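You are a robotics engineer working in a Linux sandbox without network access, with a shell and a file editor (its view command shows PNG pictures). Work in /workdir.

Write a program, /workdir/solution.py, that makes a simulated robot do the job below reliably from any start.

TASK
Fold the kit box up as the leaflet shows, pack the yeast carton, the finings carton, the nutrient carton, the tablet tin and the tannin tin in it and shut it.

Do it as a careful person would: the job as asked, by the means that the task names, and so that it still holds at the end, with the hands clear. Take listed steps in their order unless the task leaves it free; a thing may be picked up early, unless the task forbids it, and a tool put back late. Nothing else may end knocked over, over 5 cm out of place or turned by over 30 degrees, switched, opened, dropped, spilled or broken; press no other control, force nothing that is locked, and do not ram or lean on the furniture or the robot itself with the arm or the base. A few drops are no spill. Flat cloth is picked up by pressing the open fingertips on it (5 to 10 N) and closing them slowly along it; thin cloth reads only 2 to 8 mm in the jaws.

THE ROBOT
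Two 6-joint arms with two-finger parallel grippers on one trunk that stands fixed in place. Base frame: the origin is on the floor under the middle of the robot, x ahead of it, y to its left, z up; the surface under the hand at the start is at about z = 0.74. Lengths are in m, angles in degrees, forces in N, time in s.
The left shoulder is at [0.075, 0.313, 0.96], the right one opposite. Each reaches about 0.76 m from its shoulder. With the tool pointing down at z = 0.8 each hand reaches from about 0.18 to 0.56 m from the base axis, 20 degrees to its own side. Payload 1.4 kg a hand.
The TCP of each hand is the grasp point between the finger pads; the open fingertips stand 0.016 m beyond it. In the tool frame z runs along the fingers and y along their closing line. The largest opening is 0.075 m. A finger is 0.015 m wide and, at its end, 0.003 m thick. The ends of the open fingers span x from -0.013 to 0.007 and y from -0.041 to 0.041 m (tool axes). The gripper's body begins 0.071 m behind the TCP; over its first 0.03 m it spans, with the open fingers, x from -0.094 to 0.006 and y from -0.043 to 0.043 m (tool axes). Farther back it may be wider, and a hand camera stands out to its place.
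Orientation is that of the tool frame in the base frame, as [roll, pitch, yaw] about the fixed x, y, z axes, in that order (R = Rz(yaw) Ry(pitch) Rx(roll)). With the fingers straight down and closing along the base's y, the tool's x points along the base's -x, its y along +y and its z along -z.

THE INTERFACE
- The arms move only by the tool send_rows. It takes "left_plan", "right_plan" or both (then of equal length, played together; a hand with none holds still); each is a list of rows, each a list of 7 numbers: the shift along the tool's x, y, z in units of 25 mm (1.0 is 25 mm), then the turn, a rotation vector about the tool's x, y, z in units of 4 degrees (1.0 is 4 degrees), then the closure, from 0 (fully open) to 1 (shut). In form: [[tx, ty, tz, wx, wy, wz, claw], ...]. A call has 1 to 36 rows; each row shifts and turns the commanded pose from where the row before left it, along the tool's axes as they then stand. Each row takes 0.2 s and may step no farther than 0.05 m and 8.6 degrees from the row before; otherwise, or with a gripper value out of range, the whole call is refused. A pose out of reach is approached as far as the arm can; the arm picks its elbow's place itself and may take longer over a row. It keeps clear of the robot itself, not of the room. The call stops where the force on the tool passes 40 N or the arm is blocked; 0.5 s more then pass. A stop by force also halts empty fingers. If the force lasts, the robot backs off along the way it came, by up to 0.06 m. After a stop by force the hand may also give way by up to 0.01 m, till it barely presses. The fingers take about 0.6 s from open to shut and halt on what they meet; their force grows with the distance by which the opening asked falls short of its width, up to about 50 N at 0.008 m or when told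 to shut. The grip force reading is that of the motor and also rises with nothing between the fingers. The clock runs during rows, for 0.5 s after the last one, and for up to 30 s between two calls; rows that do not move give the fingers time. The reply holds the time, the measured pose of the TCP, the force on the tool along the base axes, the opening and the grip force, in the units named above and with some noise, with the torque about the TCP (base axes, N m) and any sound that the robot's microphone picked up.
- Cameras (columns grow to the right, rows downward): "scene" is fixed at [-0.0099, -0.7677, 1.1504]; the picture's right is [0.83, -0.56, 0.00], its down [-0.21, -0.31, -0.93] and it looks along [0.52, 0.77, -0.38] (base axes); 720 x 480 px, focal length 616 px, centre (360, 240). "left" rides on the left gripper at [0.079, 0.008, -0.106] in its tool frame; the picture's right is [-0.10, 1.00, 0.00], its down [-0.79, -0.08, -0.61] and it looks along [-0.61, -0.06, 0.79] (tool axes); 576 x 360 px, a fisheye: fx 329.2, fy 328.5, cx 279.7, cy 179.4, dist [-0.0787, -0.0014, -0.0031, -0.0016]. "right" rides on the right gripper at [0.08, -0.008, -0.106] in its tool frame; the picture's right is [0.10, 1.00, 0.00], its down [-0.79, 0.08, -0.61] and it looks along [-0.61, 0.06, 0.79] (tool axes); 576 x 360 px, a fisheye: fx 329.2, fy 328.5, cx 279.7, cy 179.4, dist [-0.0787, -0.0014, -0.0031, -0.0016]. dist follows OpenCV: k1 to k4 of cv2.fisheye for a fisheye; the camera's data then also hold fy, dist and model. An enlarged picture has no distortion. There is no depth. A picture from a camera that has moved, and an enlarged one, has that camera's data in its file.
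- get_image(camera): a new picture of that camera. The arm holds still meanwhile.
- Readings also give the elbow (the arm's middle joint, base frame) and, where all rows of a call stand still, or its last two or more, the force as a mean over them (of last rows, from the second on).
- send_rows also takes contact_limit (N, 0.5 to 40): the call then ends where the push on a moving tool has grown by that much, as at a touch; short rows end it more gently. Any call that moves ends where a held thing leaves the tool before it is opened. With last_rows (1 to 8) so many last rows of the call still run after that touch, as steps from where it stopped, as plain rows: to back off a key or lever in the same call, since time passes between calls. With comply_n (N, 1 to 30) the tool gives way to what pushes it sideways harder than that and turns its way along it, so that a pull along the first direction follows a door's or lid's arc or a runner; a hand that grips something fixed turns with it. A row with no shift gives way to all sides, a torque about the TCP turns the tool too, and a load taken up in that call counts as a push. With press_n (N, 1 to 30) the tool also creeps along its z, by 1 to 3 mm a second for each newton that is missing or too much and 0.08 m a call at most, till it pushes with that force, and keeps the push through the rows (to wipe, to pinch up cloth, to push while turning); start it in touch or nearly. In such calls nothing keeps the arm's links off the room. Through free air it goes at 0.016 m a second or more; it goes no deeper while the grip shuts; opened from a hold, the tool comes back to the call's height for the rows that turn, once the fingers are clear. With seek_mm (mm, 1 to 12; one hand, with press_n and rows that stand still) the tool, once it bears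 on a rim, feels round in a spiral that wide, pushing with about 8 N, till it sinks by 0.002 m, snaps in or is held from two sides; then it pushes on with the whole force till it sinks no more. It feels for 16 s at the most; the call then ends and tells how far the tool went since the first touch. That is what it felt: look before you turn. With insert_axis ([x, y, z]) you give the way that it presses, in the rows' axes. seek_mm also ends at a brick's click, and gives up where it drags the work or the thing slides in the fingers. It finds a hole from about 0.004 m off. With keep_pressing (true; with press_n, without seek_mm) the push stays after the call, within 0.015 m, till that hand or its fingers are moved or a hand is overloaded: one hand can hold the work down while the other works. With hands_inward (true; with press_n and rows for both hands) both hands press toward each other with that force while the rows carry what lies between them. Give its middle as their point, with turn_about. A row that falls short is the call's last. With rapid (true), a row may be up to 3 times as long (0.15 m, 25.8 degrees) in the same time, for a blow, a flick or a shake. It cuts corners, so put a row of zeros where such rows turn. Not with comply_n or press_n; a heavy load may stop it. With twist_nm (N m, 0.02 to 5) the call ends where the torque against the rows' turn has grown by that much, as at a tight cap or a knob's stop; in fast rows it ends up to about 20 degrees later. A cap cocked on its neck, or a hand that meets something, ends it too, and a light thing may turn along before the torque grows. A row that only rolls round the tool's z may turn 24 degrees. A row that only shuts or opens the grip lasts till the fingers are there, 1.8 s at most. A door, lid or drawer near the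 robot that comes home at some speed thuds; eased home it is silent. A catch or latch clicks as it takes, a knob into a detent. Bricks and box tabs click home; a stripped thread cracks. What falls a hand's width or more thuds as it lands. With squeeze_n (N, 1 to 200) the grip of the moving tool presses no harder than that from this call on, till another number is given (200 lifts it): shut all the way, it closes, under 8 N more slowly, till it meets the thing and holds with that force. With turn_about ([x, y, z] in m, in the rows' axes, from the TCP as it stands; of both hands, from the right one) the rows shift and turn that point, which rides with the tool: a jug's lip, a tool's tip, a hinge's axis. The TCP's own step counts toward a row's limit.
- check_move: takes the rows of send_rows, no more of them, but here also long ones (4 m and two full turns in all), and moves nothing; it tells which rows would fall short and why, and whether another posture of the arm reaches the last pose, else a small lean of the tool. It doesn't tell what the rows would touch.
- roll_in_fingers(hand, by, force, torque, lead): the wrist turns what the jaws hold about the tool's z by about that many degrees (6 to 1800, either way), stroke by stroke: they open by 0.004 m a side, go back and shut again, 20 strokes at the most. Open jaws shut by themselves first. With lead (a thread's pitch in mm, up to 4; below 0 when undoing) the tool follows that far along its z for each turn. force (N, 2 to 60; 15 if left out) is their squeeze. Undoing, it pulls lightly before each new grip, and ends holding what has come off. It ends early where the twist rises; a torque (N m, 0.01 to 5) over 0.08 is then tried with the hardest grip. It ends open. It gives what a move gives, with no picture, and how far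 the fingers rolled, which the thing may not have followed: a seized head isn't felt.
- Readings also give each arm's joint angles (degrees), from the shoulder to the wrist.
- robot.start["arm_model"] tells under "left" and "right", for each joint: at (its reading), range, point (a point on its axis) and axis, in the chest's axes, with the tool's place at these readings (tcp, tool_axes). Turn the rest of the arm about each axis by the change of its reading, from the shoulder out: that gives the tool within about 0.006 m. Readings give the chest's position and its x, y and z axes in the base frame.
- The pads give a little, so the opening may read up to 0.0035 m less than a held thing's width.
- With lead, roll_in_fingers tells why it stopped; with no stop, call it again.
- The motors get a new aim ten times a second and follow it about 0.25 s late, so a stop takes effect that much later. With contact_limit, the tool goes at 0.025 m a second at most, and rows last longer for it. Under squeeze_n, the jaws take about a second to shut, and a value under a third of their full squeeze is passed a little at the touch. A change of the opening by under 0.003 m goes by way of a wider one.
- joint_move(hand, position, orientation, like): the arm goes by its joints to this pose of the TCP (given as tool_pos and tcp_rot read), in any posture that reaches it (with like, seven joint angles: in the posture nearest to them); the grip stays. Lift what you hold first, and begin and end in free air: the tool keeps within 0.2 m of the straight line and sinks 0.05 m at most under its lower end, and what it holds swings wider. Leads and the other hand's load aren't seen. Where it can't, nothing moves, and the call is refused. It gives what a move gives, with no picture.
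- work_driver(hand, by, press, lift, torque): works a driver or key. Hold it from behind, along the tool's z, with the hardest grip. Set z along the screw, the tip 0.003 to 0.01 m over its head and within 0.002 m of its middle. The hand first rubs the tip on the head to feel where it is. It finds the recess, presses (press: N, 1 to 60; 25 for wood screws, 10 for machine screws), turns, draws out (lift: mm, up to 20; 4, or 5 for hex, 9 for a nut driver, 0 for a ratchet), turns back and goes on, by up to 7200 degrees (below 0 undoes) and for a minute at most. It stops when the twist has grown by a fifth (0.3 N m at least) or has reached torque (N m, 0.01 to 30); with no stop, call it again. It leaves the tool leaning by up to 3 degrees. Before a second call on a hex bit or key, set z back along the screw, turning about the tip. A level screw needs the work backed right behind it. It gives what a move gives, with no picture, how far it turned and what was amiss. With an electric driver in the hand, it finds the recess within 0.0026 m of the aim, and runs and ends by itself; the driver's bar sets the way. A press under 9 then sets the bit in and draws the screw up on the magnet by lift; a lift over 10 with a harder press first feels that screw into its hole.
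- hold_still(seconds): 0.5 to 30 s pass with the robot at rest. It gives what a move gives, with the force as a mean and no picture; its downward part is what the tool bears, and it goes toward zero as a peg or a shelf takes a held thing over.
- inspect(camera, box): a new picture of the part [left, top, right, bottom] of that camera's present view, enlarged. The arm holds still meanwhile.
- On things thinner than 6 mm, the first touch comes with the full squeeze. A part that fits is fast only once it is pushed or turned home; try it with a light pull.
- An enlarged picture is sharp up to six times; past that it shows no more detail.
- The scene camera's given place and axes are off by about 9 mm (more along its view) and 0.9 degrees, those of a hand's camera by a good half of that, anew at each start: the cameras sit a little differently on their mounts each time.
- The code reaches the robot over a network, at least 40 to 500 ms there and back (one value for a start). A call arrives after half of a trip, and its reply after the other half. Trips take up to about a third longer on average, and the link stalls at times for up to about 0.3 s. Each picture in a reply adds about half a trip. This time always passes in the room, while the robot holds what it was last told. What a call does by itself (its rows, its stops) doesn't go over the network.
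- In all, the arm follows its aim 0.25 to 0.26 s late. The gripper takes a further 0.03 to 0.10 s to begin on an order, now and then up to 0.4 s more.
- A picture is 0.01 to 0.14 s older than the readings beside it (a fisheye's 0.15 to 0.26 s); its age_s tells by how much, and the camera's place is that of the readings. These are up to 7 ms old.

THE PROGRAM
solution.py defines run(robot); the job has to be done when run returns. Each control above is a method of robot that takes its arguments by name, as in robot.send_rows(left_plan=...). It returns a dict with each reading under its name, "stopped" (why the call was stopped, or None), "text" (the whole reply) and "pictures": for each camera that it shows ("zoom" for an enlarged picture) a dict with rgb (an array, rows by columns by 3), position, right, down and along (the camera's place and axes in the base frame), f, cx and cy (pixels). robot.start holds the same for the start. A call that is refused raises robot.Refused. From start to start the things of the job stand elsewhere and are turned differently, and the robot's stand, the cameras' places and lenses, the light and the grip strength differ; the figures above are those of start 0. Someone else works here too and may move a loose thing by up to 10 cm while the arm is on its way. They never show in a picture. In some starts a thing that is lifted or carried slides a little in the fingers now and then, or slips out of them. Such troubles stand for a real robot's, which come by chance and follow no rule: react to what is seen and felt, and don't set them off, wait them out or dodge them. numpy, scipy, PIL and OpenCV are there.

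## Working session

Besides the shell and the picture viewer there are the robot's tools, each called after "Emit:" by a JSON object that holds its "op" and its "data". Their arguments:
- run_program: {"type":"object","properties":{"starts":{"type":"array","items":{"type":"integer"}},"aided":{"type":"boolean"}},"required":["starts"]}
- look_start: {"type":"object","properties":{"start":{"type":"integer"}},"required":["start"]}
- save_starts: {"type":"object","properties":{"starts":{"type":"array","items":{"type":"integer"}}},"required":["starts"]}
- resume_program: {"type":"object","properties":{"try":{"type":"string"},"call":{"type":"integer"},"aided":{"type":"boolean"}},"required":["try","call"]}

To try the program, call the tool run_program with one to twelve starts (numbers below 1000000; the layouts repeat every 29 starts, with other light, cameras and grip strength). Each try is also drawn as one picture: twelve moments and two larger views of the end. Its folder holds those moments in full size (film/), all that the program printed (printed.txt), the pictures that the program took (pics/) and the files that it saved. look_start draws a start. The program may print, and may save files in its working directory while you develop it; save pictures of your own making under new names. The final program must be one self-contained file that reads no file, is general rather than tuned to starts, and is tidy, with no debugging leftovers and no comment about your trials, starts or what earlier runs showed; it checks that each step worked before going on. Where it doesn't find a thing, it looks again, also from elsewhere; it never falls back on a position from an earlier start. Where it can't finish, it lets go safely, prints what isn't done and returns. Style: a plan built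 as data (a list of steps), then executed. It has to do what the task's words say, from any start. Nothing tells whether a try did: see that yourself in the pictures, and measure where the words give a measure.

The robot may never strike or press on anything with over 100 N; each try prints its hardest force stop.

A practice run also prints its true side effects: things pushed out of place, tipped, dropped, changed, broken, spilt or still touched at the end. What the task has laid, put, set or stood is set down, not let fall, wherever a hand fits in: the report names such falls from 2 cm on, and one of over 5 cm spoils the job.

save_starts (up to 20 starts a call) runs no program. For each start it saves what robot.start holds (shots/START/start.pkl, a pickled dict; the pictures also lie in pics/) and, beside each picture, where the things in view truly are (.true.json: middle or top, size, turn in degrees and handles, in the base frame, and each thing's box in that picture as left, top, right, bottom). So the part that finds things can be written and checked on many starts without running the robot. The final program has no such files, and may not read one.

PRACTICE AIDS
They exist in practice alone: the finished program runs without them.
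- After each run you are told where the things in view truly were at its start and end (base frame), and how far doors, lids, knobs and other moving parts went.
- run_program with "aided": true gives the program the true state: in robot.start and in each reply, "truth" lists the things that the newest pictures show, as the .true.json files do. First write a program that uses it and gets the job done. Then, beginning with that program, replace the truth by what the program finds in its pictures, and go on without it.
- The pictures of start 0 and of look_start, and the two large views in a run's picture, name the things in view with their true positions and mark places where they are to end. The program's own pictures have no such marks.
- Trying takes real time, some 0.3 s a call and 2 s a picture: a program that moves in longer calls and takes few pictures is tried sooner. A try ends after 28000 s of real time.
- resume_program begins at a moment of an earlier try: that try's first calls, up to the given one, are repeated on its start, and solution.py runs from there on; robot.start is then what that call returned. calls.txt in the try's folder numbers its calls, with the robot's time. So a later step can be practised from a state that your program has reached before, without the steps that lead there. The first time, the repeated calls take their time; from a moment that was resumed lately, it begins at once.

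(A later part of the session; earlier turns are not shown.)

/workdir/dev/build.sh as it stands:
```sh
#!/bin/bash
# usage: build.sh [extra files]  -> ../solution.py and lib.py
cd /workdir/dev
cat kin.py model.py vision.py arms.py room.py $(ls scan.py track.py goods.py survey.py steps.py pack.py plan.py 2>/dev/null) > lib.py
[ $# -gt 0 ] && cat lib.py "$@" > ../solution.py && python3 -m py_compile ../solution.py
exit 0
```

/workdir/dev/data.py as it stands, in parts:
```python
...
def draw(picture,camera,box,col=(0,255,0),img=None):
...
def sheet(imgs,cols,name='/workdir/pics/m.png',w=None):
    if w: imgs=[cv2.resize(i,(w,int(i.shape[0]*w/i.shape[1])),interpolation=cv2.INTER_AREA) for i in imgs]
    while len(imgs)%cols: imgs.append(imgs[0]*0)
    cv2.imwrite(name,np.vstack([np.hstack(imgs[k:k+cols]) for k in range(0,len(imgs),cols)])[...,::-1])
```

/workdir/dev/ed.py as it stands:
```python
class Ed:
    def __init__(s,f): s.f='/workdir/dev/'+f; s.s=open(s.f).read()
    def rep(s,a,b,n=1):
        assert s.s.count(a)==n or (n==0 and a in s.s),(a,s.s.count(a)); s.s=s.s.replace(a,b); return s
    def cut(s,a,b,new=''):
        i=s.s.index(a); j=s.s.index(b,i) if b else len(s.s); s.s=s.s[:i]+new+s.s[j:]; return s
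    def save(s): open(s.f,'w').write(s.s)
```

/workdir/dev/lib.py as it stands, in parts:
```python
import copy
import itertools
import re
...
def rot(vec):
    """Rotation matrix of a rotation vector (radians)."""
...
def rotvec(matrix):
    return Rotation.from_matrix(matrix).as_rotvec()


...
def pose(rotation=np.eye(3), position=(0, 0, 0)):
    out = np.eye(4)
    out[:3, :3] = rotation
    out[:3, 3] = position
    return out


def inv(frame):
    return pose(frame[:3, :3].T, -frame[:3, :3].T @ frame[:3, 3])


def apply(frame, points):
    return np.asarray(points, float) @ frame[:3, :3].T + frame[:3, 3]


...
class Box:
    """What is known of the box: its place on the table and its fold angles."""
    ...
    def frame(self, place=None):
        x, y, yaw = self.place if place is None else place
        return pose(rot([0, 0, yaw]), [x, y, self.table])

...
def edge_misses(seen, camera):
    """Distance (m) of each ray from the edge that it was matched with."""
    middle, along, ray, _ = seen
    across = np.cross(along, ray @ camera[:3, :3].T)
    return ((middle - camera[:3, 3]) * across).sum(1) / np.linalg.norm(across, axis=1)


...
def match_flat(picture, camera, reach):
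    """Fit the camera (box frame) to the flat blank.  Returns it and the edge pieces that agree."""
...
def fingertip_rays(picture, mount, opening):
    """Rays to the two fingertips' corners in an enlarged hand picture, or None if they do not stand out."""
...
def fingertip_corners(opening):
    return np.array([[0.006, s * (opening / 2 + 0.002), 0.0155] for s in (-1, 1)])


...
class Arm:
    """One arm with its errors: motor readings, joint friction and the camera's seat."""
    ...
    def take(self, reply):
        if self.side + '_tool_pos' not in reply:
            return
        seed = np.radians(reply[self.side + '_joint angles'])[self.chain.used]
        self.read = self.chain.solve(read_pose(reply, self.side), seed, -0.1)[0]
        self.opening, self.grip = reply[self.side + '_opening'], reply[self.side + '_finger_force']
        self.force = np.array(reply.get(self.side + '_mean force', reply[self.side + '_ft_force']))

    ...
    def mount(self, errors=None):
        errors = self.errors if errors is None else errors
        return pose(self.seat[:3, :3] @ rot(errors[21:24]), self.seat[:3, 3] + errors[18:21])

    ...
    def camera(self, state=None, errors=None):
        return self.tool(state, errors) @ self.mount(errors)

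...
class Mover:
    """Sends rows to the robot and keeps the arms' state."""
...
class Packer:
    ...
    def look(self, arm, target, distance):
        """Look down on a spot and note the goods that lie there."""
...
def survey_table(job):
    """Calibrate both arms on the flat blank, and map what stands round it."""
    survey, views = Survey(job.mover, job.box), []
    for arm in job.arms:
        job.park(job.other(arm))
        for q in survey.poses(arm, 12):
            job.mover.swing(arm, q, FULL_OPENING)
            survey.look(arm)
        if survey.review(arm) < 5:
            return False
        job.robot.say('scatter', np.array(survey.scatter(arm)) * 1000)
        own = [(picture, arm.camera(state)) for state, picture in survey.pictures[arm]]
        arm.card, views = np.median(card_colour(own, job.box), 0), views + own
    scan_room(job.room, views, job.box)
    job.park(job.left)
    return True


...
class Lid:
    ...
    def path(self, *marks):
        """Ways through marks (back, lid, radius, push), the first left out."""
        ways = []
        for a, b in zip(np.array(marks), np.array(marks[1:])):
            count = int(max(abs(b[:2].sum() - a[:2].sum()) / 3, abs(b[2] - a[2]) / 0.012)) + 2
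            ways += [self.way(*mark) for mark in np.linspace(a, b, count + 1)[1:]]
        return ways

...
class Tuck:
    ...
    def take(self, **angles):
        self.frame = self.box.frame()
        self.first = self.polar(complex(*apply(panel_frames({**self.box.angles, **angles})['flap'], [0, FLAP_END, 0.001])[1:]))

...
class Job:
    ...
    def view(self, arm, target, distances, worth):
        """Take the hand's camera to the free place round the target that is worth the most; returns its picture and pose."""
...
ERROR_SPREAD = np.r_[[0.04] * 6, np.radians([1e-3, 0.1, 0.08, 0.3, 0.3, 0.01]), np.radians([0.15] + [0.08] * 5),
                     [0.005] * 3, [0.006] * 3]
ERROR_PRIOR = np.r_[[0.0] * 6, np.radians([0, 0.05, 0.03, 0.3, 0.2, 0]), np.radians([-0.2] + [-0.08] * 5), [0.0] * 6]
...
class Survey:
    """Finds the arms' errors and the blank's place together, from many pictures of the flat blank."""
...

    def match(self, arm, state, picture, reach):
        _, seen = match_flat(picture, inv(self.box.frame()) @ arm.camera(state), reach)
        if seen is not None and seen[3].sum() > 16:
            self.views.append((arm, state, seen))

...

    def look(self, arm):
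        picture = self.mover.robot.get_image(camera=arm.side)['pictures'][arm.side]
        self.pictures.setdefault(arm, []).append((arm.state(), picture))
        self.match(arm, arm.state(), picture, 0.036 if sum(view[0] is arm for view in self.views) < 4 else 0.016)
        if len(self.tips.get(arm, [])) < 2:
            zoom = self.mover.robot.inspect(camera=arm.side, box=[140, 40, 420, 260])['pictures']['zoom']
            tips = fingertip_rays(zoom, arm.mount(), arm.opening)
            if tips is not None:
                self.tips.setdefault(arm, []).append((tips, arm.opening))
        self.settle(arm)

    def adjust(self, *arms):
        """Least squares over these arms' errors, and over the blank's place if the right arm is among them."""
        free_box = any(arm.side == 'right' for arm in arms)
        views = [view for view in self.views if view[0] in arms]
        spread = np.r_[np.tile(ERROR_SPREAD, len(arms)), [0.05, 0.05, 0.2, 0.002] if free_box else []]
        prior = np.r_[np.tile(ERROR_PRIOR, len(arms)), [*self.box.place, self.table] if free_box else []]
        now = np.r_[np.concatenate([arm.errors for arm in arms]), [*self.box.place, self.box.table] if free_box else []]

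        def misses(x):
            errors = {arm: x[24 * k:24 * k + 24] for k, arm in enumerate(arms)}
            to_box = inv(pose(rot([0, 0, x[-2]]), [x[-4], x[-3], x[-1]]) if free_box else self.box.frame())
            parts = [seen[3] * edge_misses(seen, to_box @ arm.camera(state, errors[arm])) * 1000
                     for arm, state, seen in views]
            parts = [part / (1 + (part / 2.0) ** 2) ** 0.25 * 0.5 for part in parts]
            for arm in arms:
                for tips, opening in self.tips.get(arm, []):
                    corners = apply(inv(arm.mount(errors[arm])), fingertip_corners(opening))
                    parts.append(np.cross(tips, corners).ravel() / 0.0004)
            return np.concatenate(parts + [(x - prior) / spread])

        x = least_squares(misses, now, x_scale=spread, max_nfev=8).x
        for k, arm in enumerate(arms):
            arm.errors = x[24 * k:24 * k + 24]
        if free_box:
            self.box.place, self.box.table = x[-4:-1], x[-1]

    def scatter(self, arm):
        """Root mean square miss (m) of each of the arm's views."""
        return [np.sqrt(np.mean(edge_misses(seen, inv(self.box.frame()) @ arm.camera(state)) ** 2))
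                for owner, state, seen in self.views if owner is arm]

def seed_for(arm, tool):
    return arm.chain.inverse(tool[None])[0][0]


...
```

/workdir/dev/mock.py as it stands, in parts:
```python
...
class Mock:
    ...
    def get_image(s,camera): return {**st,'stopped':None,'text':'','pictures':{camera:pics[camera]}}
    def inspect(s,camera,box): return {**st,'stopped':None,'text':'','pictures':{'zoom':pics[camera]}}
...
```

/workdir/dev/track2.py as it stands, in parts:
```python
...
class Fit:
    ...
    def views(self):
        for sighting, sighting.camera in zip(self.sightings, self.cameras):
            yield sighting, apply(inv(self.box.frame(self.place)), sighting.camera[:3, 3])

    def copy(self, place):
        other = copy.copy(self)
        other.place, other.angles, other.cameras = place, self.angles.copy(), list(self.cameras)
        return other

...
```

```bash
cd /workdir/dev; cat arms.py
```

```text
# ---------------------------------------------------------------- arms
TIP = 0.016            # the fingertips' ends lie this far beyond the TCP
FULL_OPENING = 0.075
MOST_LEAD = 0.115      # an aim farther than this from the hand counts as a blocked arm
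FLEX = np.radians([0.02, 0.055, 0.03, 0.25, 0.2, 0.0])      # what the joints give, unseen by the motors, for each N m
LINK_MASS = (0.0, 1.2, 0.9, 0.45, 0.4, 0.8)


def read_pose(reply, side):
    rotation = Rotation.from_euler('xyz', reply[side + '_tcp_rot'], degrees=True).as_matrix()
    return pose(rotation, reply[side + '_tool_pos'])


def read_camera(picture):
    axes = np.array([picture['right'], picture['down'], picture['along']], float).T
    return pose(Rotation.from_matrix(axes).as_matrix(), picture['position'])


def hand(tip, along, camera_side):
    """Tool pose with the fingertips' middle at tip, fingers pointing along, camera toward camera_side."""
    z = unit(along)
    x = unit(np.asarray(camera_side, float) - z * np.dot(camera_side, z))
    return pose(np.array([x, np.cross(z, x), z]).T, np.asarray(tip, float) - TIP * z)


class Way:
    """One row's goal: true tool pose, opening, and the force (base axes) to bear with at a point of the tool."""

    def __init__(self, tool, opening, force=(0, 0, 0), at=(0, 0, TIP)):
        self.tool, self.opening, self.force, self.at = tool, opening, np.array(force, float), np.array(at, float)


class Arm:
    """One arm with its errors: motor readings, joint friction and the camera's seat."""

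    def __init__(self, side, start):
        self.side = side
        self.chain = Chain(start['arm_model'][side], pose(np.array(start['chest axes']).T, start['chest position']))
        self.read = self.chain.zero.copy()
        self.aim = self.read.copy()
        self.lean = np.zeros(6)          # the way each joint last moved
        self.friction = np.radians([[0.4, 1.25, 0.75, 1.1, 1.0, 0.75], [0.45, 1.3, 1.4, 1.0, 0.85, 0.85]])
        self.softness = 1 / np.array([80.0, 80.0, 80.0, 10.0, 10.0, 10.0])
        self.bearing = np.zeros(6)       # how far the aim lies beyond the goal, to bear on something
        self.errors = np.zeros(24)       # joint offsets, sag, play, camera shift, camera turn
        self.seat = inv(read_pose(start, side)) @ read_camera(start['pictures'][side])
        self.lens = {key: value for key, value in start['pictures'][side].items() if key != 'rgb'}
        self.card = None                 # the card's log colour in the hand's camera
        self.take(start)
        self.goal = self.read.copy()
        self.asked = self.opening

    def take(self, reply):
        if self.side + '_tool_pos' not in reply:
            return
        seed = np.radians(reply[self.side + '_joint angles'])[self.chain.used]
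        self.read = self.chain.solve(read_pose(reply, self.side), seed, -0.1)[0]
        self.opening, self.grip = reply[self.side + '_opening'], reply[self.side + '_finger_force']
        self.force = np.array(reply.get(self.side + '_mean force', reply[self.side + '_ft_force']))

    def gravity(self, q):
        tool, points, axes = self.chain.frames(q)
        centres = [points[1], (points[1] + points[2]) / 2, (points[2] + points[3]) / 2, points[4], points[5],
                   apply(tool, [-0.04, 0, -0.09])]
        levers = np.array(centres)[None] - points[:, None]
        moments = np.cross(levers, [0, 0, -9.81]) * (np.triu(np.ones((6, 6))) * LINK_MASS)[..., None]
        return np.einsum('jk,jk->j', axes, moments.sum(1))

    def state(self):
        return self.read.copy(), self.gravity(self.read) - (0, 6.5, 4.8, 0, 0, 0), self.lean.copy()

    @staticmethod
    def correction(state, errors):
        _, load, lean = state
        return errors[:6] + errors[6:12] * load + errors[12:18] * lean

    def mount(self, errors=None):
        errors = self.errors if errors is None else errors
        return pose(self.seat[:3, :3] @ rot(errors[21:24]), self.seat[:3, 3] + errors[18:21])

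    def joints(self, state=None, errors=None):
        if state is None:
            return self.joints(self.state()) - self.flex()
        return state[0] + self.correction(state, self.errors if errors is None else errors)

    def flex(self):
        return FLEX * (self.aim - self.read - self.drag()) / self.softness

    def tool(self, state=None, errors=None):
        return self.chain.forward(self.joints(state, errors))

    def camera(self, state=None, errors=None):
        return self.tool(state, errors) @ self.mount(errors)

    def goal_joints(self):
        return self.joints((self.goal, *self.state()[1:]))

    def solve(self, tool, seed=None, margin=0.03):
        """True joint angles for a true tool pose, and how far they miss it."""
        offset = self.errors[:6]
        chain = self.chain
        low, high = chain.low, chain.high
        chain.low, chain.high = low + offset, high + offset
        out = chain.solve(tool, self.joints() if seed is None else seed, margin)
        chain.low, chain.high = low, high
        return out

    def drag(self):
        return np.where(self.lean > 0, self.friction[0], self.friction[1]) * self.lean

    def aims(self, ways):
        """Motor aims that take the true tool along the ways, friction and contact force allowed for."""
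        q, out = self.goal_joints(), []
        for way in ways:
            q, _ = self.solve(way.tool, q)
            load = self.gravity(q) - (0, 6.5, 4.8, 0, 0, 0)
            step = q - self.correction((q, load, self.lean), self.errors) - self.goal
            self.lean = np.clip(self.lean + step / np.radians(0.12), -1, 1)
            self.goal = q - self.correction((q, load, self.lean), self.errors)
            tool, jac = self.chain.jacobian(q)
            torque = jac.T @ np.r_[way.force, np.cross(tool[:3, :3] @ way.at, way.force)]
            self.bearing = (self.softness + FLEX) * torque
            self.bearing *= min(1.0, MOST_LEAD / (np.linalg.norm(jac[:3] @ (self.bearing + self.drag())) + 1e-9))
            out.append((self.goal + self.drag() + self.bearing, way.opening))
        return out

    def rebase(self, way):
        """Take this way as the present goal; the joints rest, so their friction is as it was."""
        lean = self.lean
        self.aims([way])
        self.lean = lean

    def row(self, aim, opening):
        step = inv(self.chain.forward(self.aim)) @ self.chain.forward(aim)
        self.aim, self.asked = aim, opening
        closure = float(np.clip(1 - opening / FULL_OPENING, 0, 1))
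        return [*map(float, step[:3, 3] / 0.025), *map(float, np.degrees(rotvec(step[:3, :3])) / 4), closure]

    def learn_friction(self, moved):
        """After a move in free air: how far each joint that moved stayed behind its aim."""
        for j in np.flatnonzero((np.abs(moved) > np.radians(0.3)) & (moved * self.lean > 0) & (np.abs(self.lean) > 0.99)):
            lag = np.clip((self.aim[j] - self.read[j]) * self.lean[j], 0, np.radians(2.6))
            self.friction[int(self.lean[j] < 0), j] += 0.7 * (lag - self.friction[int(self.lean[j] < 0), j])


def between(a, b, step=0.02, angle=5.0):
    """Ways from a (left out) to b."""
    distance, turned = gap(a.tool, b.tool)
    count = max(1, int(np.ceil(max(distance / step, turned / angle, abs(a.opening - b.opening) / 0.02))))
    shift = pose(position=(0, 0, TIP))
    return [Way(blend(a.tool @ shift, b.tool @ shift, s) @ inv(shift), a.opening + (b.opening - a.opening) * s,
                a.force + (b.force - a.force) * s, a.at + (b.at - a.at) * s)
            for s in np.arange(1, count + 1) / count]


class Mover:
    """Sends rows to the robot and keeps the arms' state."""

    def __init__(self, robot):
        self.robot = robot
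        self.arms = {side: Arm(side, robot.start) for side in ('left', 'right')}
        self.clicks = 0

    @staticmethod
    def short_steps(steps):
        """Split steps, each {arm: (motor aim, opening)}, so that no row is too long."""
        out, last, waiting = [], {arm: arm.aim for arm in steps[0]}, steps[::-1]
        while waiting:
            step = waiting.pop()
            gaps = [gap(arm.chain.forward(last[arm]), arm.chain.forward(aim)) for arm, (aim, _) in step.items()]
            parts = int(np.ceil(np.max(np.array(gaps) / (0.044, 7.8))))
            if parts > 1:
                waiting += [{arm: (last[arm] + (aim - last[arm]) * share, opening) for arm, (aim, opening) in step.items()}
                            for share in np.arange(parts, 0, -1) / parts]
            else:
                out.append(step)
                last = {arm: aim for arm, (aim, _) in step.items()}
        return out

    def send(self, aims, **options):
        """aims: {arm: [(motor aim, opening)]}.  Returns why the robot stopped, or None.

        Card that yields to the jaws is reported as a lost hold, so the rows go on after such a stop.
        """
        count = max(len(v) for v in aims.values())
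        steps = self.short_steps([{arm: v[min(k, len(v) - 1)] for arm, v in aims.items()} for k in range(count)])
        idle = {arm: (arm.aim, arm.asked) for arm in self.arms.values() if arm not in aims}
        lapses = 0
        while steps:
            reply = self.robot.send_rows(**{arm.side + '_plan': [arm.row(*step[arm]) for step in steps[:36]] for arm in steps[0]}, **options)
            self.clicks += sum(line.count('click') for line in reply['text'].split('\n') if line.startswith('heard'))
            for arm in self.arms.values():
                arm.take(reply)
            trouble = reply['stopped'] or ('out of reach' if 'out of reach' in reply['text'] else None)
            if not trouble:
                steps = steps[36:]
            elif 'left the tool' in trouble and lapses < 4:
                row, lapses = int(re.search(r'row (\d+)', trouble + ' row 1').group(1)), lapses + 1
                for arm in self.arms.values():
                    arm.aim = arm.read.copy()
                steps = self.short_steps([{**idle, **step} for step in steps[row - 1:] + steps[-1:]])
            else:
                for arm in self.arms.values() if 'now the measured one' in trouble else aims:
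                    self.reseat(arm, reply)
                return trouble
        return None

    def reseat(self, arm, reply):
        """After a move was cut short, make the arm's present pose its aim again."""
        side = arm.side
        arm.aim, arm.goal = arm.read.copy(), arm.read.copy()
        arm.lean, arm.bearing = np.zeros((2, 6))
        if 'commanded pose is now the measured one' in (reply['stopped'] or ''):
            return
        try:
            arm.take(self.robot.joint_move(hand=side, position=reply[side + '_tool_pos'],
                                           orientation=reply[side + '_tcp_rot'], like=reply[side + '_joint angles']))
        except self.robot.Refused as refusal:
            print('refused', refusal)

    def follow(self, arm, ways, rest=1, free=False, **options):
        before, aims = arm.read.copy(), arm.aims(ways)
        stopped = self.send({arm: aims + aims[-1:] * rest}, **options)
        if free and not stopped:
            arm.learn_friction(arm.read - before)
        return stopped

    def here(self, arm):
        return Way(arm.chain.forward(arm.goal_joints()), arm.asked)

    def line(self, arm, way, step=0.02, angle=5.0, **options):
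        return self.follow(arm, between(self.here(arm), way, step, angle), **options)

    def swing(self, arm, q, opening):
        """Free move by the joints to true joint angles q."""
        start = arm.goal_joints()
        distance, turned = gap(arm.chain.forward(start), arm.chain.forward(q))
        count = int(max(np.abs(q - start).max() / np.radians(6), distance / 0.03, turned / 7)) + 1
        shares = np.r_[np.arange(1, count) / count, 1 - 0.35 / count, 1.0]
        return self.follow(arm, [Way(arm.chain.forward(start + (q - start) * s), opening) for s in shares], free=True)

    def trim(self, arm, within=0.001, rounds=2):
        """Nudge the joints that rest off their goal, till the fingertips are where they were sent."""
        for _ in range(rounds):
            miss, before = arm.goal - arm.read, arm.read.copy()
            _, jac = arm.chain.jacobian(arm.read)
            if np.linalg.norm(jac[:3] @ miss) < within and np.abs(miss).max() < np.radians(0.7):
                return
            off = np.abs(miss) * np.maximum(np.linalg.norm(jac[:3], axis=0), 0.08) > within / 2
            onward = off & (miss * arm.lean > 0) & (np.abs(arm.lean) > 0.99)
            arm.lean = np.where(off, np.sign(miss), arm.lean)
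            aim = np.where(onward, arm.aim + miss, np.where(off, arm.goal + 0.9 * arm.drag(), arm.aim))
            self.send({arm: [(aim, arm.asked)] * 2})
            arm.learn_friction((arm.read - before) * off * 3)
```

```bash
cd /workdir/dev; cat vision.py | sed -n 60,211p; grep -h scatter ../runs/074_*/trace.txt | cut -c1-120; ls ../runs/074_start2/pics | head -8; cat data.py | head -50
```

```text
            along = (b - a) / length
            outward = np.array([-along[1], along[0]])
            count = max(1, round(length / spacing))
            for k in range(count):
                middle = a + along * length * (k + 0.5) / count
                beyond = [other for other in PANELS if other != name and cv2.pointPolygonTest(
                    np.float32(PANELS[other][3]), tuple(middle + 0.0007 * outward), False) > 0]
                if not beyond or beyond[0] == parent:
                    pieces.append((name, [*middle, CARD / 2], [*along, 0], [*outward, 0], length / count, bool(beyond)))
    return [np.array(column) for column in zip(*pieces)]


EDGE_PANEL, EDGE_MIDDLE, EDGE_ALONG, EDGE_OUT, EDGE_LENGTH, EDGE_CREASE = make_edges(0.026)
STEP = 0.0005


def flat_profiles(picture, image, camera, reach):
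    """How much each edge piece of the flat blank shows at offsets up to reach; camera in the box frame."""
    slit = ~EDGE_CREASE & (np.abs(np.abs(EDGE_MIDDLE[:, 0]) - 0.103) < 0.0025) & (np.abs(EDGE_MIDDLE[:, 1]) < 0.135)
    use = np.flatnonzero(~slit & ~np.isin(EDGE_PANEL, ('top', 'inner')) | ~EDGE_CREASE & (EDGE_PANEL == 'inner'))
    middle, along, outward, folds = EDGE_MIDDLE[use].copy(), EDGE_ALONG[use], EDGE_OUT[use], EDGE_CREASE[use]
    toward = camera[:3, 3] - middle
    facing = ~folds & ((toward * outward).sum(1) / toward[:, 2] * CARD > 0.0008)
    middle[~facing, 2] = CARD
    offsets = np.arange(-reach - 0.004, reach + 0.0041, STEP)
    points = (middle[:, None, None] + offsets[None, None, :, None] * outward[:, None, None]
              + (np.linspace(-0.45, 0.45, 16)[None, :] * EDGE_LENGTH[use, None])[..., None, None] * along[:, None, None])
    values = sample(image, project(picture, apply(inv(camera), points)))
    light, redness = values[..., 0].mean(1), values[..., 1].mean(1)
    clear = minimum_filter1d(values[..., 2].min(1), 15, axis=1) > 0.99
    rim = -gaussian_filter1d(redness, 2.0, order=1) * 250
    fold = gaussian_filter1d(320 * light - 400 * redness, 2.5, order=2)
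    cut = gaussian_filter1d(light, 2.0, order=2) * 67
    answer = np.where(folds[:, None], fold, np.where(facing[:, None], cut, rim)) * clear
    return middle, along, outward, offsets, answer


def peaks(offsets, answer, reach, least=0.3):
    """The best offset of each profile and its weight (0 where there is none)."""
    best = np.argmax(answer * (1 - 0.5 * (offsets / (reach + 0.001)) ** 2) * (np.abs(offsets) <= reach), 1)
    best = np.clip(best, 1, len(offsets) - 2)
    before, top, after = (answer[np.arange(len(best)), best + k] for k in (-1, 0, 1))
    good = (top > least) & (top >= before) & (top >= after) & (before != 0) & (after != 0)
    bend = np.minimum(before - 2 * top + after, -1e-9)
    return offsets[best] + STEP * np.clip(0.5 * (before - after) / bend, -1, 1), np.minimum(top, 1.0) * good


def edge_misses(seen, camera):
    """Distance (m) of each ray from the edge that it was matched with."""
    middle, along, ray, _ = seen
    across = np.cross(along, ray @ camera[:3, :3].T)
    return ((middle - camera[:3, 3]) * across).sum(1) / np.linalg.norm(across, axis=1)


def nudged(frame, change):
    return pose(rot(change[3:]) @ frame[:3, :3], frame[:3, 3] + change[:3])


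def match_flat(picture, camera, reach):
    """Fit the camera (box frame) to the flat blank.  Returns it and the edge pieces that agree."""
    image = channels(picture)
    middle, _, outward, offsets, answer = flat_profiles(picture, image, camera, reach + 0.012)
    shown = np.flatnonzero(answer.any(1))
    if len(shown) < 12:
        return camera, None
    answer = gaussian_filter1d(np.clip(answer, 0, 1), 3)
    centre = middle[shown].mean(0)
    lever = middle - centre
    grid = np.arange(-reach, reach + 1e-6, 0.002)
    shifts = np.stack(np.meshgrid(grid, grid), -1).reshape(-1, 2)
    best = (-1.0, None, None)
    for yaw, scale in itertools.product(np.linspace(-3, 3, 9) * reach, np.array([-1.2, 0, 1.2]) * reach):
        moved = (yaw * np.cross(lever, outward)[:, 2] + scale * (lever * outward).sum(1))[shown, None]
        index = np.clip(np.round((moved + outward[shown, :2] @ shifts.T - offsets[0]) / STEP), 0, len(offsets) - 1)
        score = answer[shown[:, None], index.astype(int)].sum(0)
        if score.max() > best[0]:
            best = (score.max(), shifts[score.argmax()], yaw)
    camera = inv(pose(position=[*best[1], 0]) @ about(centre, UP, np.degrees(best[2]))) @ camera
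    for span in (0.010, 0.007, 0.005, 0.003, 0.003):
        middle, along, outward, offsets, answer = flat_profiles(picture, image, camera, span)
        offset, weight = peaks(offsets, answer, span)
        ray = apply(inv(camera), middle + offset[:, None] * outward)
        seen = [part[weight > 0] for part in (middle, along, ray, weight)]
        if len(seen[0]) < 12:
            return camera, None
        fit = least_squares(lambda x: np.r_[seen[3] * edge_misses(seen, nudged(camera, x)) * 1000, x[:3] / 0.03, x[3:] / 0.1],
                            np.zeros(6), loss='cauchy', f_scale=span * 200, x_scale=[1, 1, 1, 4, 4, 4])
        camera = nudged(camera, fit.x)
    agree = np.abs(edge_misses(seen, camera)) < 0.0015
    return camera, [part[agree] for part in seen]


def table_grid(step):
    return np.stack(np.meshgrid(np.arange(0.0, 0.9, step), np.arange(-0.8, 0.7, step), indexing='ij'), -1)


def blank_candidates(views, table, count=4):
    """Likely places (x, y, yaw) of the flat blank; views are (picture, camera pose)."""
    step = 0.006
    grid = table_grid(step)
    points = np.dstack([grid, np.full(grid.shape[:2], table + CARD)])
    total = np.zeros(grid.shape[:2], np.float32)
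    for picture, camera in views:
        values = sample(cv2.GaussianBlur(channels(picture), (0, 0), 1.2), project(picture, apply(inv(camera), points)))
        clear = (values[..., 2] > 0.99).astype(np.float32)
        if clear.sum() < 500:
            continue
        redness = values[..., 1] - np.median(values[..., 1][clear > 0])
        clear *= np.abs(redness) < 0.09
        around = cv2.GaussianBlur(redness * clear, (0, 0), 9) / (cv2.GaussianBlur(clear, (0, 0), 9) + 1e-6)
        total += np.clip(redness - around, -0.02, 0.02) * clear
    found = []
    for yaw in np.radians(np.arange(0, 360, 4)):
        shape = np.zeros((141, 141), np.uint8)
        for _, _, _, outline in PANELS.values():
            corners = np.array(outline) @ rot([0, 0, yaw])[:2, :2].T / step + 70
            cv2.fillPoly(shape, [np.int32(np.round(corners[:, ::-1] * 8))], 1, shift=3)
        shape = shape.astype(np.float32)
        score = cv2.filter2D(total, -1, cv2.GaussianBlur(shape, (0, 0), 1) - cv2.GaussianBlur(shape, (0, 0), 7),
                             borderType=cv2.BORDER_CONSTANT)
        at = np.unravel_index(score.argmax(), score.shape)
        found.append((score.max(), np.array([*grid[at], yaw])))
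    chosen = []
    for _, place in sorted(found, key=lambda f: -f[0]):
        if all(np.cos(place[2] - other[2]) < 0.96 or np.linalg.norm(place[:2] - other[:2]) > 0.05 for other in chosen):
            chosen.append(place)
    return chosen[:count]


def fingertip_rays(picture, mount, opening):
    """Rays to the two fingertips' corners in an enlarged hand picture, or None if they do not stand out."""
    grey = cv2.GaussianBlur(picture['rgb'].astype(np.float32).mean(2), (0, 0), 0.8)
    found = []
    for expected in project(picture, apply(inv(mount), fingertip_corners(opening))):
        span = int(picture['f'] * 0.13)
        left, top = max(0, int(expected[0]) - span), max(0, int(expected[1]) - span)
        window = grey[top:top + 2 * span, left:left + 2 * span]
        dark, light = np.percentile(window, 4), np.median(window[:span // 2])
        if light < 1.6 * dark + 8:
            return None
        _, labels, stats, _ = cv2.connectedComponentsWithStats(cv2.morphologyEx(
            (window < 0.55 * dark + 0.45 * light).astype(np.uint8), cv2.MORPH_OPEN, np.ones((3, 3), np.uint8)))
        rows, columns = np.nonzero(labels == 1 + np.argmax(stats[1:, 4]))
        end = rows <= rows.min() + picture['f'] * 0.011
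        if rows.min() < 2 or np.ptp(columns[end]) > picture['f'] * 0.04:
            return None
        found.append([left + columns[end].mean() + 0.5, top + rows.min()])
    return rays(picture, found)


def fingertip_corners(opening):
    return np.array([[0.006, s * (opening / 2 + 0.002), 0.0155] for s in (-1, 1)])
# scatter [0.71 0.59 0.7  0.58 0.6  1.08 0.56 0.53 0.78 0.69 0.49 1.13]
# scatter [0.94 0.82 0.82 1.13 0.83 0.82 1.02 1.03 1.09 1.46 0.98 0.83]
# scatter [0.53 0.46 1.28 0.88 0.83 1.07 1.57 1.1  0.66 1.14 1.27 0.89]
# scatter [1.47 1.53 1.12 1.   1.33 1.29 1.95]
# scatter [0.53 0.54 0.56 0.57 0.6  0.49 0.55 0.66 0.87 0.75 1.03 0.88]
# scatter [0.62 0.7  0.67 0.76 0.49 0.97 0.78 0.67 1.1  0.73 0.67 0.68]
# scatter [0.68 0.55 1.2  0.96 1.1  0.77 0.64 0.77 0.73 0.74 1.25 0.82]
# scatter [0.62 0.75 0.72 0.57 0.65 0.56 0.54 0.85 0.64 0.77 0.68 0.48]
# scatter [1.02 0.97 0.75 1.07 0.71 0.57 0.56 0.76 0.86 0.52 1.17 0.78]
# scatter [1.11 0.95 0.8  0.86 0.78 1.02 0.84 0.87 0.71 0.67 0.64 0.52]
# scatter [0.87 1.03 0.73 0.64 1.02 1.03 1.5  0.84 0.96 1.56 1.95 1.44]
# scatter [0.62 0.49 0.61 0.59 0.48 0.54 0.58 0.81 0.38 1.9  0.74 0.74]
# scatter [0.64 0.69 0.61 0.7  1.27 0.8  1.48 0.75 0.65 0.88 0.92 0.95]
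# scatter [0.75 1.2  0.59 0.58 0.77 0.53 0.53 0.6  0.91 0.5  0.46 0.91]
# scatter [0.68 1.1  1.03 0.55 0.99 0.96 0.7  0.64 0.44 0.55 0.72 0.88]
# scatter [1.77 1.92 1.4  1.56 1.77 1.43 1.87]
# scatter [0.84 0.47 0.6  0.93 0.83 1.34 0.89 0.97 1.13 0.72 0.88 1.57]
# scatter [0.91 1.31 0.52 1.18 0.86 0.6  1.14 0.82 0.64 0.57 1.24 0.74]
# scatter [0.69 0.71 0.61 0.9  0.43 0.53 0.61 0.64 0.52 0.46 0.53 0.8 ]
# scatter [1.45 1.74 1.86 1.66 1.54 1.11 1.27 1.15 1.46 1.44 1.42]
# scatter [0.59 0.52 0.5  0.57 0.47 0.43 0.4  0.9  0.63 0.6  0.41 0.9 ]
# scatter [0.63 1.4  1.02 1.21 1.14 1.24 0.68 0.66 0.95 1.46 1.49 1.42]
000_left.json
000_left.png
000_right.json
000_right.png
000_scene.json
000_scene.png
004_right.json
004_right.png
"""hand pictures with believed camera and true box state"""
import pickle,glob,json,os,numpy as np,cv2
from lib import *
SHORT={'left side':'side-','right side':'side+','left front ear':'front ear-','right front ear':'front ear+','left back ear':'back ear-','right back ear':'back ear+','front wall':'front','wall top':'top','inner wall':'inner','back wall':'back','lid':'lid','lid flap':'flap','left lid wing':'wing-','right lid wing':'wing+'}
def load(run):
    d=glob.glob(f'/workdir/runs/{run}*')[0]; items=pickle.load(open(d+'/log.pkl','rb'))
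    files=sorted(glob.glob(d+'/pics/*.png')); files=[f for f in files if not os.path.basename(f).startswith('000')]
    want=[(k,c) for k,it in enumerate(items) if it[0] in ('get_image','inspect') for c in it[2]['pictures']]
    files=files[-len(want):]; out=[]; truth={}
    ck=pickle.load(open(sorted(glob.glob(d+'/ck_*.pkl'))[0],'rb')); G=ck['extra']['gauge']; table=ck['box']['table']
    for t in ck['start'].get('truth',[]): truth[t['name']]=t
    at=dict(zip(want,files))
    for k,it in enumerate(items):
        for t in it[2].get('truth',[]): truth[t['name']]=t
        for c in it[2]['pictures'] if it[0]=='get_image' else ():
            if c=='scene': continue
            f=at[(k,c)]; assert c in f,(f,c)
            p=dict(it[2]['pictures'][c]); p['rgb']=cv2.imread(f)[...,::-1].copy()
            b=truth['kit box']; box=Box(0,0,0,table); box.set_frame(G@pose(rot([0,0,np.radians(b['yaw'])]),[*b['centre'][:2],table]))
            for n,t in truth.items():
                if n[8:] in SHORT: box.angles[SHORT[n[8:]]]=t['now']
            a=it[3]['arms'][c]
            out.append(dict(file=f,picture=p,box=box,camera=a['camera'],tool=a['tool'],opening=a['opening'],side=c,tilt=b['tilt'],arms=it[3]['arms'],before=it[3]['box']))
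    return out
def draw(picture,camera,box,col=(0,255,0),img=None):
    img=picture['rgb'].copy() if img is None else img
    for name,f in panel_frames(box.angles).items():
        o=np.c_[PANELS[name][3],np.full(len(PANELS[name][3]),CARD/2)]
        for a,b in zip(o,np.roll(o,1,0)):
            P=project(picture,apply(inv(camera)@box.frame()@f,np.linspace(a,b,12)))
            for p in P:
                if np.abs(p).max()<3000: cv2.circle(img,(int(p[0]),int(p[1])),1,col,-1)
    return img
def sheet(imgs,cols,name='/workdir/pics/m.png',w=None):
    if w: imgs=[cv2.resize(i,(w,int(i.shape[0]*w/i.shape[1])),interpolation=cv2.INTER_AREA) for i in imgs]
    while len(imgs)%cols: imgs.append(imgs[0]*0)
    cv2.imwrite(name,np.vstack([np.hstack(imgs[k:k+cols]) for k in range(0,len(imgs),cols)])[...,::-1])
```

```bash
cd /workdir/dev; cat > sv.py <<'E'
"""survey records: states and pictures"""
import pickle,glob,os,sys,numpy as np,cv2
from lib import *
import data
def load(run):
    d=f'/workdir/runs/{run}'; items=pickle.load(open(d+'/log.pkl','rb'))
    files=sorted(f for f in glob.glob(d+'/pics/*.png') if not os.path.basename(f).startswith('000')); k=0; recs=[]
    start=dict(items[0][2]); start['pictures']={c:{**p,'rgb':cv2.imread(f'{d}/pics/000_{c}.png')[...,::-1].copy()} for c,p in start['pictures'].items()}
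    for n,it in enumerate(items[:62]):
        if it[0] in ('get_image','inspect'):
            for c,p in it[2]['pictures'].items():
                p=dict(p); p['rgb']=cv2.imread(files[k])[...,::-1].copy(); k+=1
                side=it[1]['camera']; a=it[3]['arms'][side]
                recs.append(dict(n=n,kind=it[0],side=side,picture=p,state=a['state'],errors=a['errors'],opening=a['opening'],box=it[3]['box']))
    b=[t for t in start['truth'] if t['name']=='kit box'][0]
    last=items[min(57,len(items)-1)][3]
    return start,recs,np.array([*b['centre'][:2],np.radians(b['yaw'])]),last
if __name__=='__main__':
    start,recs,true,last=load(sys.argv[1]); arm=Arm('left',start); box=Box(*last['box'][0],last['box'][1]); imgs=[]
    print(box.place,true,box.table,np.degrees(last['arms']['left']['errors'][:6]).round(1),np.degrees(last['arms']['right']['errors'][:6]).round(1))
    for r in recs:
        if r['side']=='left' and r['kind']=='get_image':
            cam=inv(box.frame())@arm.camera(r['state'],ERROR_PRIOR)
            c2,seen=match_flat(r['picture'],cam,0.036)
            img=data.draw(r['picture'],box.frame()@cam,box,(255,0,0)); data.draw(r['picture'],box.frame()@c2,box,(0,255,0),img); imgs.append(img)
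            print(r['n'],None if seen is None else round(seen[3].sum()),((c2-cam)[:3,3]*1000).round(),np.degrees(rotvec(c2[:3,:3]@cam[:3,:3].T)).round(1))
    data.sheet(imgs[:9],3,w=480)
E
./build.sh; python3 sv.py 074_start2
```

```text
[ 0.28558933 -0.07925883  3.36091016] [ 0.294      -0.079      -2.91469985] 0.7396309567627608 [-0.1 -1.8  0.   4.2  0.8 -6. ] [ 0.  -0.5  0.9  0.7  0.6  2.5]
32 17 [ -9. -28. -14.] [ 2.7 -1.4 -4.6]
35 37 [-1. -4. -3.] [-2.3  0.5 -3.8]
38 32 [ 4. -3. -4.] [-1.   0.9 -3.2]
40 36 [ 3. -4. -9.] [-1.3  1.1 -3.3]
42 39 [  4.  -7. -19.] [-4.   2.5 -3.3]
44 30 [ -1.  -9. -17.] [-4.   2.6 -3. ]
46 32 [  1.  -4. -14.] [-3.6  1.8 -2.6]
48 39 [ 0. -1. -4.] [-3.2  1.5 -3.3]
50 34 [ 1. -1. -2.] [-1.8  0.1 -3.5]
52 41 [ 4.  2. -7.] [-4.7  1.  -3.4]
54 30 [ 3. -2. -2.] [-2.  -0.1 -3.5]
56 16 [ 8. 43. 12.] [-2.1  2.3 -3.1]
```

View /workdir/pics/m.png

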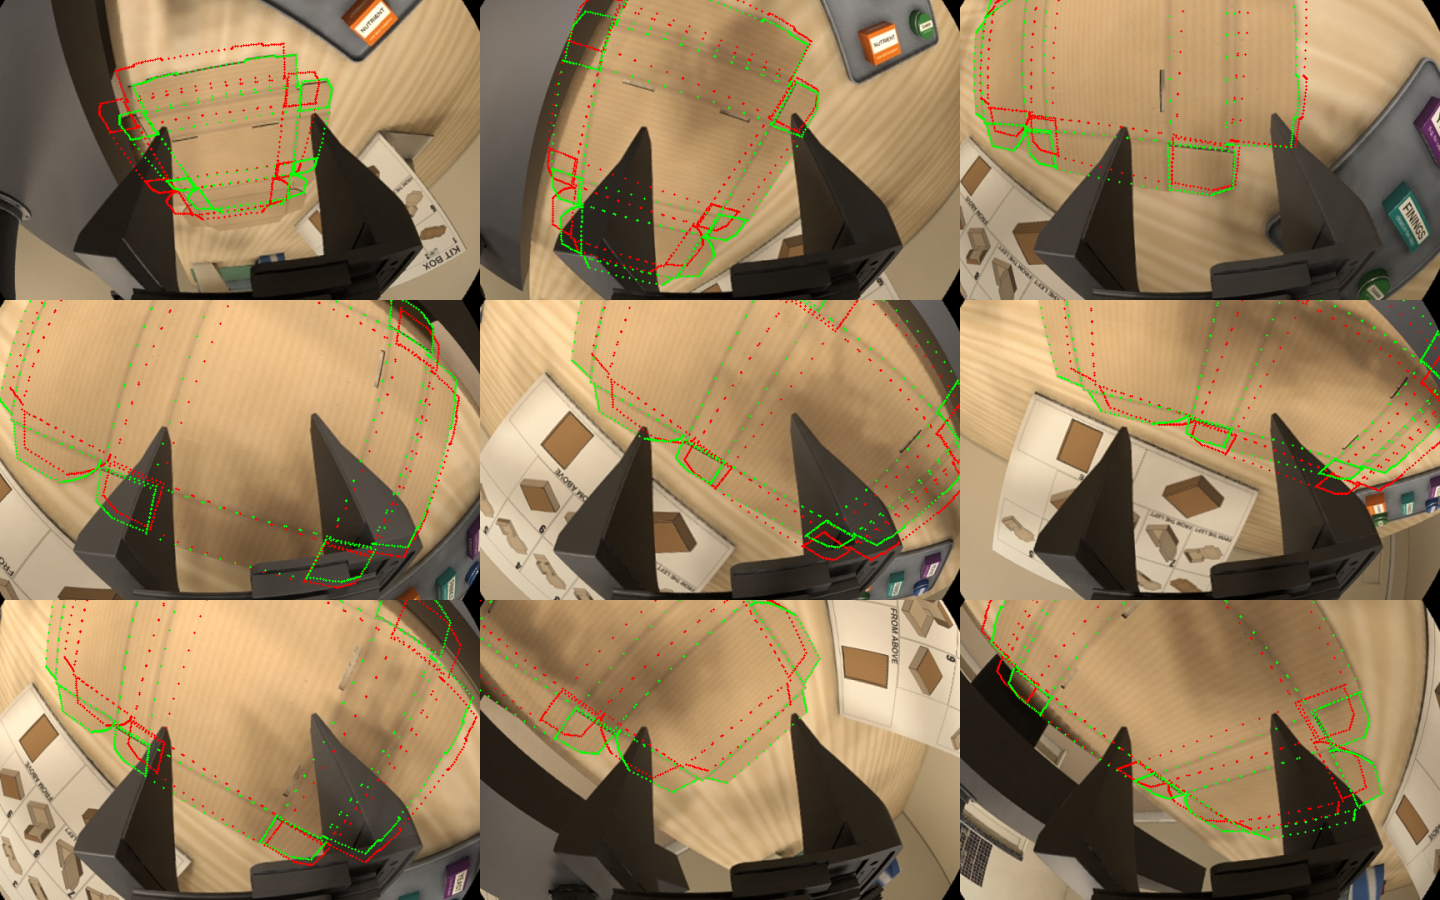

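```bash
cd /workdir/dev; cp survey.py survey_v1.py; python3 - <<'E'
from ed import Ed
e=Ed('survey.py')
e.cut("    def match(self, arm, state, picture, reach):","def seed_for(",'''    def look(self, arm):
        robot = self.mover.robot
        self.pictures.setdefault(arm, []).append((arm.state(), robot.get_image(camera=arm.side)['pictures'][arm.side]))
        if len(self.tips.setdefault(arm, [])) < 2:
            tips = fingertip_rays(robot.inspect(camera=arm.side, box=[140, 40, 420, 260])['pictures']['zoom'], arm.mount(), arm.opening)
            if tips is not None:
                self.tips[arm].append((tips, arm.opening))

    def review(self, arm):
        """Match the arm's pictures, ever more narrowly, leaving out those that disagree; returns how many are left."""
        for reach, least in ((0.036, 22), (0.02, 18), (0.012, 16)):
            self.views = [view for view in self.views if view[0] is not arm]
            for state, picture in self.pictures[arm]:
                _, seen = match_flat(picture, inv(self.box.frame()) @ arm.camera(state), reach)
                if seen is not None and seen[3].sum() > least:
                    self.views.append((arm, state, seen))
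            while self.views:
                self.adjust()
                scatter = self.scatter()
                if scatter.max() < 0.0017:
                    break
                self.views = [view for view, miss in zip(self.views, scatter) if miss < max(0.0017, 0.8 * scatter.max())]
        return sum(view[0] is arm for view in self.views)

    def adjust(self):
        """Least squares over the blank's place and the errors of the arms that have seen it."""
        arms = list(self.pictures)
        spread = np.r_[np.tile(ERROR_SPREAD, len(arms)), 0.05, 0.05, 0.2, 0.002]
        prior = np.r_[np.tile(ERROR_PRIOR, len(arms)), self.box.place, self.table]

        @functools.lru_cache(64)
        def arm_misses(arm, errors, place):
            errors, to_box = np.array(errors), inv(pose(rot([0, 0, place[2]]), np.take(place, [0, 1, 3])))
            parts = [seen[3] * edge_misses(seen, to_box @ arm.camera(state, errors)) * 1000 for owner, state, seen in self.views if owner is arm]
            parts = [part / (1 + (part / 2.0) ** 2) ** 0.25 * 0.5 for part in parts]
            return parts + [np.cross(tips, apply(inv(arm.mount(errors)), fingertip_corners(opening))).ravel() / 0.0004
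                            for tips, opening in self.tips[arm]]

        def misses(x):
            return np.concatenate([part for arm, errors in zip(arms, x[:-4].reshape(-1, 24))
                                   for part in arm_misses(arm, tuple(errors), tuple(x[-4:]))] + [(x - prior) / spread])
        x = least_squares(misses, np.hstack([arm.errors for arm in arms] + [self.box.place, self.box.table]), x_scale=spread, max_nfev=10).x
        for arm, errors in zip(arms, x[:-4].reshape(-1, 24)):
            arm.errors = errors
        self.box.place, self.box.table = x[-4:-1], x[-1]

    def scatter(self):
        """Root mean square miss (m) of each view."""
        return np.array([np.sqrt(np.mean(edge_misses(seen, inv(self.box.frame()) @ arm.camera(state)) ** 2)) for arm, state, seen in self.views])


''')
e.save()
e=Ed('plan.py')
e.rep("np.array(survey.scatter(arm)) * 1000","survey.scatter() * 1000")
e.rep("""        own = [(picture, arm.camera(state)) for state, picture in survey.pictures[arm]]
""","""    for arm in job.arms:
        own = [(picture, arm.camera(state)) for state, picture in survey.pictures[arm]]
""")
e.save()
E
head -22 kin.py; cat > sv2.py <<'E'
import sys,glob,time,sv
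from lib import *
from multiprocessing import Pool
def one(run):
    start,recs,true,last=sv.load(run); t=time.process_time()
    class R: pass
    r=R(); r.start=start; mv=Mover(r); first=[x for x in recs if x['kind']=='inspect'][0]['n']-1
    recs=[x for x in recs if x['n']>=first]; b=recs[0]['box']; box=Box(*b[0],b[1]); s=Survey(mv,box); out=[]
    for side in ('right','left'):
        arm=mv.arms[side]; mine=[x for x in recs if x['side']==side]
        s.pictures[arm]=[(x['state'],x['picture']) for x in mine if x['kind']=='get_image'][:12]
        s.tips[arm]=[(tp,x['opening']) for x in mine if x['kind']=='inspect' for tp in [fingertip_rays(x['picture'],arm.mount(),x['opening'])] if tp is not None]
        n=s.review(arm); d=box.place-true; d[2]=(d[2]+np.pi)%(2*np.pi)-np.pi
        out.append(f"{side[0]} n{n} t{len(s.tips[arm])} d{(d*[1000,1000,57.3]).round().astype(int)}")
    sc=s.scatter()*1000; d=last['box'][0]-true; d[2]=(d[2]+np.pi)%(2*np.pi)-np.pi
    return f"{run} {out} old{(d*[1000,1000,57.3]).round().astype(int)} sc {np.median(sc[:12]):.2f} {np.median(sc[12:]):.2f} max {sc.max():.1f} z{box.table*1000-740:.1f} cpu {time.process_time()-t:.0f}"
if __name__=='__main__':
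    runs=[d.split('/')[-1] for p in sys.argv[1:] for d in sorted(glob.glob('/workdir/runs/'+p+'*'))]
    with Pool(2) as p:
        for o in p.imap(one,runs): print(o.replace("'",''))
E
sed -i 's/^import itertools$/import functools\nimport itertools/' kin.py; ./build.sh; time OMP_NUM_THREADS=1 python3 sv2.py 074 073
```

```text
import copy
import itertools
import re
from collections import Counter

import cv2
import numpy as np
from scipy.ndimage import distance_transform_edt, gaussian_filter1d, minimum_filter1d
from scipy.optimize import least_squares
from scipy.spatial import cKDTree
from scipy.spatial.transform import Rotation


# ---------------------------------------------------------------- geometry
UP = np.array([0.0, 0.0, 1.0])


def unit(v):
    v = np.asarray(v, float)
    return v / np.linalg.norm(v)


074_start11 [r n12 t2 d[3 2 1], l n12 t2 d[ 4 -3  0]] old[3 2 1] sc 0.67 0.68 max 1.2 z-2.4 cpu 9
074_start14 [r n12 t2 d[-13   1   0], l n5 t2 d[-10  -2  -1]] old[-13   1   0] sc 1.01 1.06 max 1.4 z-2.5 cpu 17
074_start15 [r n12 t2 d[-3 -4  0], l n3 t2 d[ -2 -18  -2]] old[-3 -4  0] sc 0.61 0.69 max 1.0 z-0.7 cpu 13
074_start16 [r n12 t2 d[-9 -5  0], l n12 t2 d[-10  -2   0]] old[-9 -4  0] sc 0.74 0.69 max 1.2 z0.4 cpu 9
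074_start17 [r n12 t2 d[12  5  1], l n12 t2 d[11  7  1]] old[12  5  1] sc 0.64 0.82 max 1.3 z-0.3 cpu 9
074_start18 [r n11 t2 d[-7 -2  0], l n10 t2 d[-9  3  0]] old[-7 -2  0] sc 0.83 0.73 max 1.0 z-1.2 cpu 11
074_start19 [r n11 t2 d[-4  3  1], l n12 t2 d[-4 -2  0]] old[-4  3  1] sc 0.60 0.66 max 1.4 z-0.3 cpu 11
074_start2 [r n12 t2 d[-9  0  0], l n6 t2 d[-5 -4 -1]] old[-8  0  0] sc 0.68 0.93 max 1.7 z-0.0 cpu 16
074_start20 [r n12 t2 d[-14   3   1], l n11 t2 d[ -3 -13  -2]] old[-14   3   1] sc 0.74 0.80 max 1.2 z-0.5 cpu 10
074_start4 [r n12 t2 d[-17   3   0], l n12 t2 d[-15  -2   0]] old[-17   3   0] sc 0.89 0.65 max 1.4 z2.6 cpu 9
074_start5 [r n12 t2 d[11  4  0], l n12 t2 d[10 14  2]] old[12  4  0] sc 0.68 0.89 max 1.6 z1.1 cpu 10
074_start8 [r n12 t2 d[11  0  0], l n12 t2 d[9 5 1]] old[11  0  0] sc 0.51 0.87 max 1.2 z-1.0 cpu 9
073_start0 [r n12 t2 d[-10   1   0], l n12 t2 d[-8 -4 -1]] old[-10   1   0] sc 0.84 0.53 max 1.0 z1.7 cpu 9
073_start1 [r n12 t2 d[-17  -2   0], l n12 t2 d[-17  -3   0]] old[-18  -2   0] sc 0.82 1.14 max 1.7 z3.2 cpu 10
073_start10 [r n12 t2 d[0 5 0], l n12 t2 d[ 0  1 -1]] old[0 5 0] sc 0.86 0.75 max 1.3 z-1.9 cpu 9
073_start13 [r n12 t2 d[-6  1  0], l n12 t2 d[-6 -2 -1]] old[-6  1  0] sc 0.64 0.84 max 1.4 z-0.5 cpu 9
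073_start3 [r n12 t2 d[1 1 0], l n12 t2 d[1 1 0]] old[1 1 0] sc 0.69 0.75 max 1.3 z-0.4 cpu 9
073_start6 [r n12 t2 d[-13  -2   0], l n11 t2 d[-13  -6  -1]] old[-13  -2   0] sc 0.55 0.96 max 1.3 z0.4 cpu 11
073_start7 [r n12 t2 d[-13  -2   0], l n12 t2 d[-13  -3   0]] old[-13  -3   0] sc 0.55 0.69 max 1.0 z0.0 cpu 9
073_start9 [r n7 t3 d[-2  6  0], l n12 t2 d[ 0  1 -1]] old[0 4 0] sc 1.02 0.77 max 1.5 z-2.7 cpu 11
real	1m53.626s
user	3m27.062s
sys	0m7.789s
```

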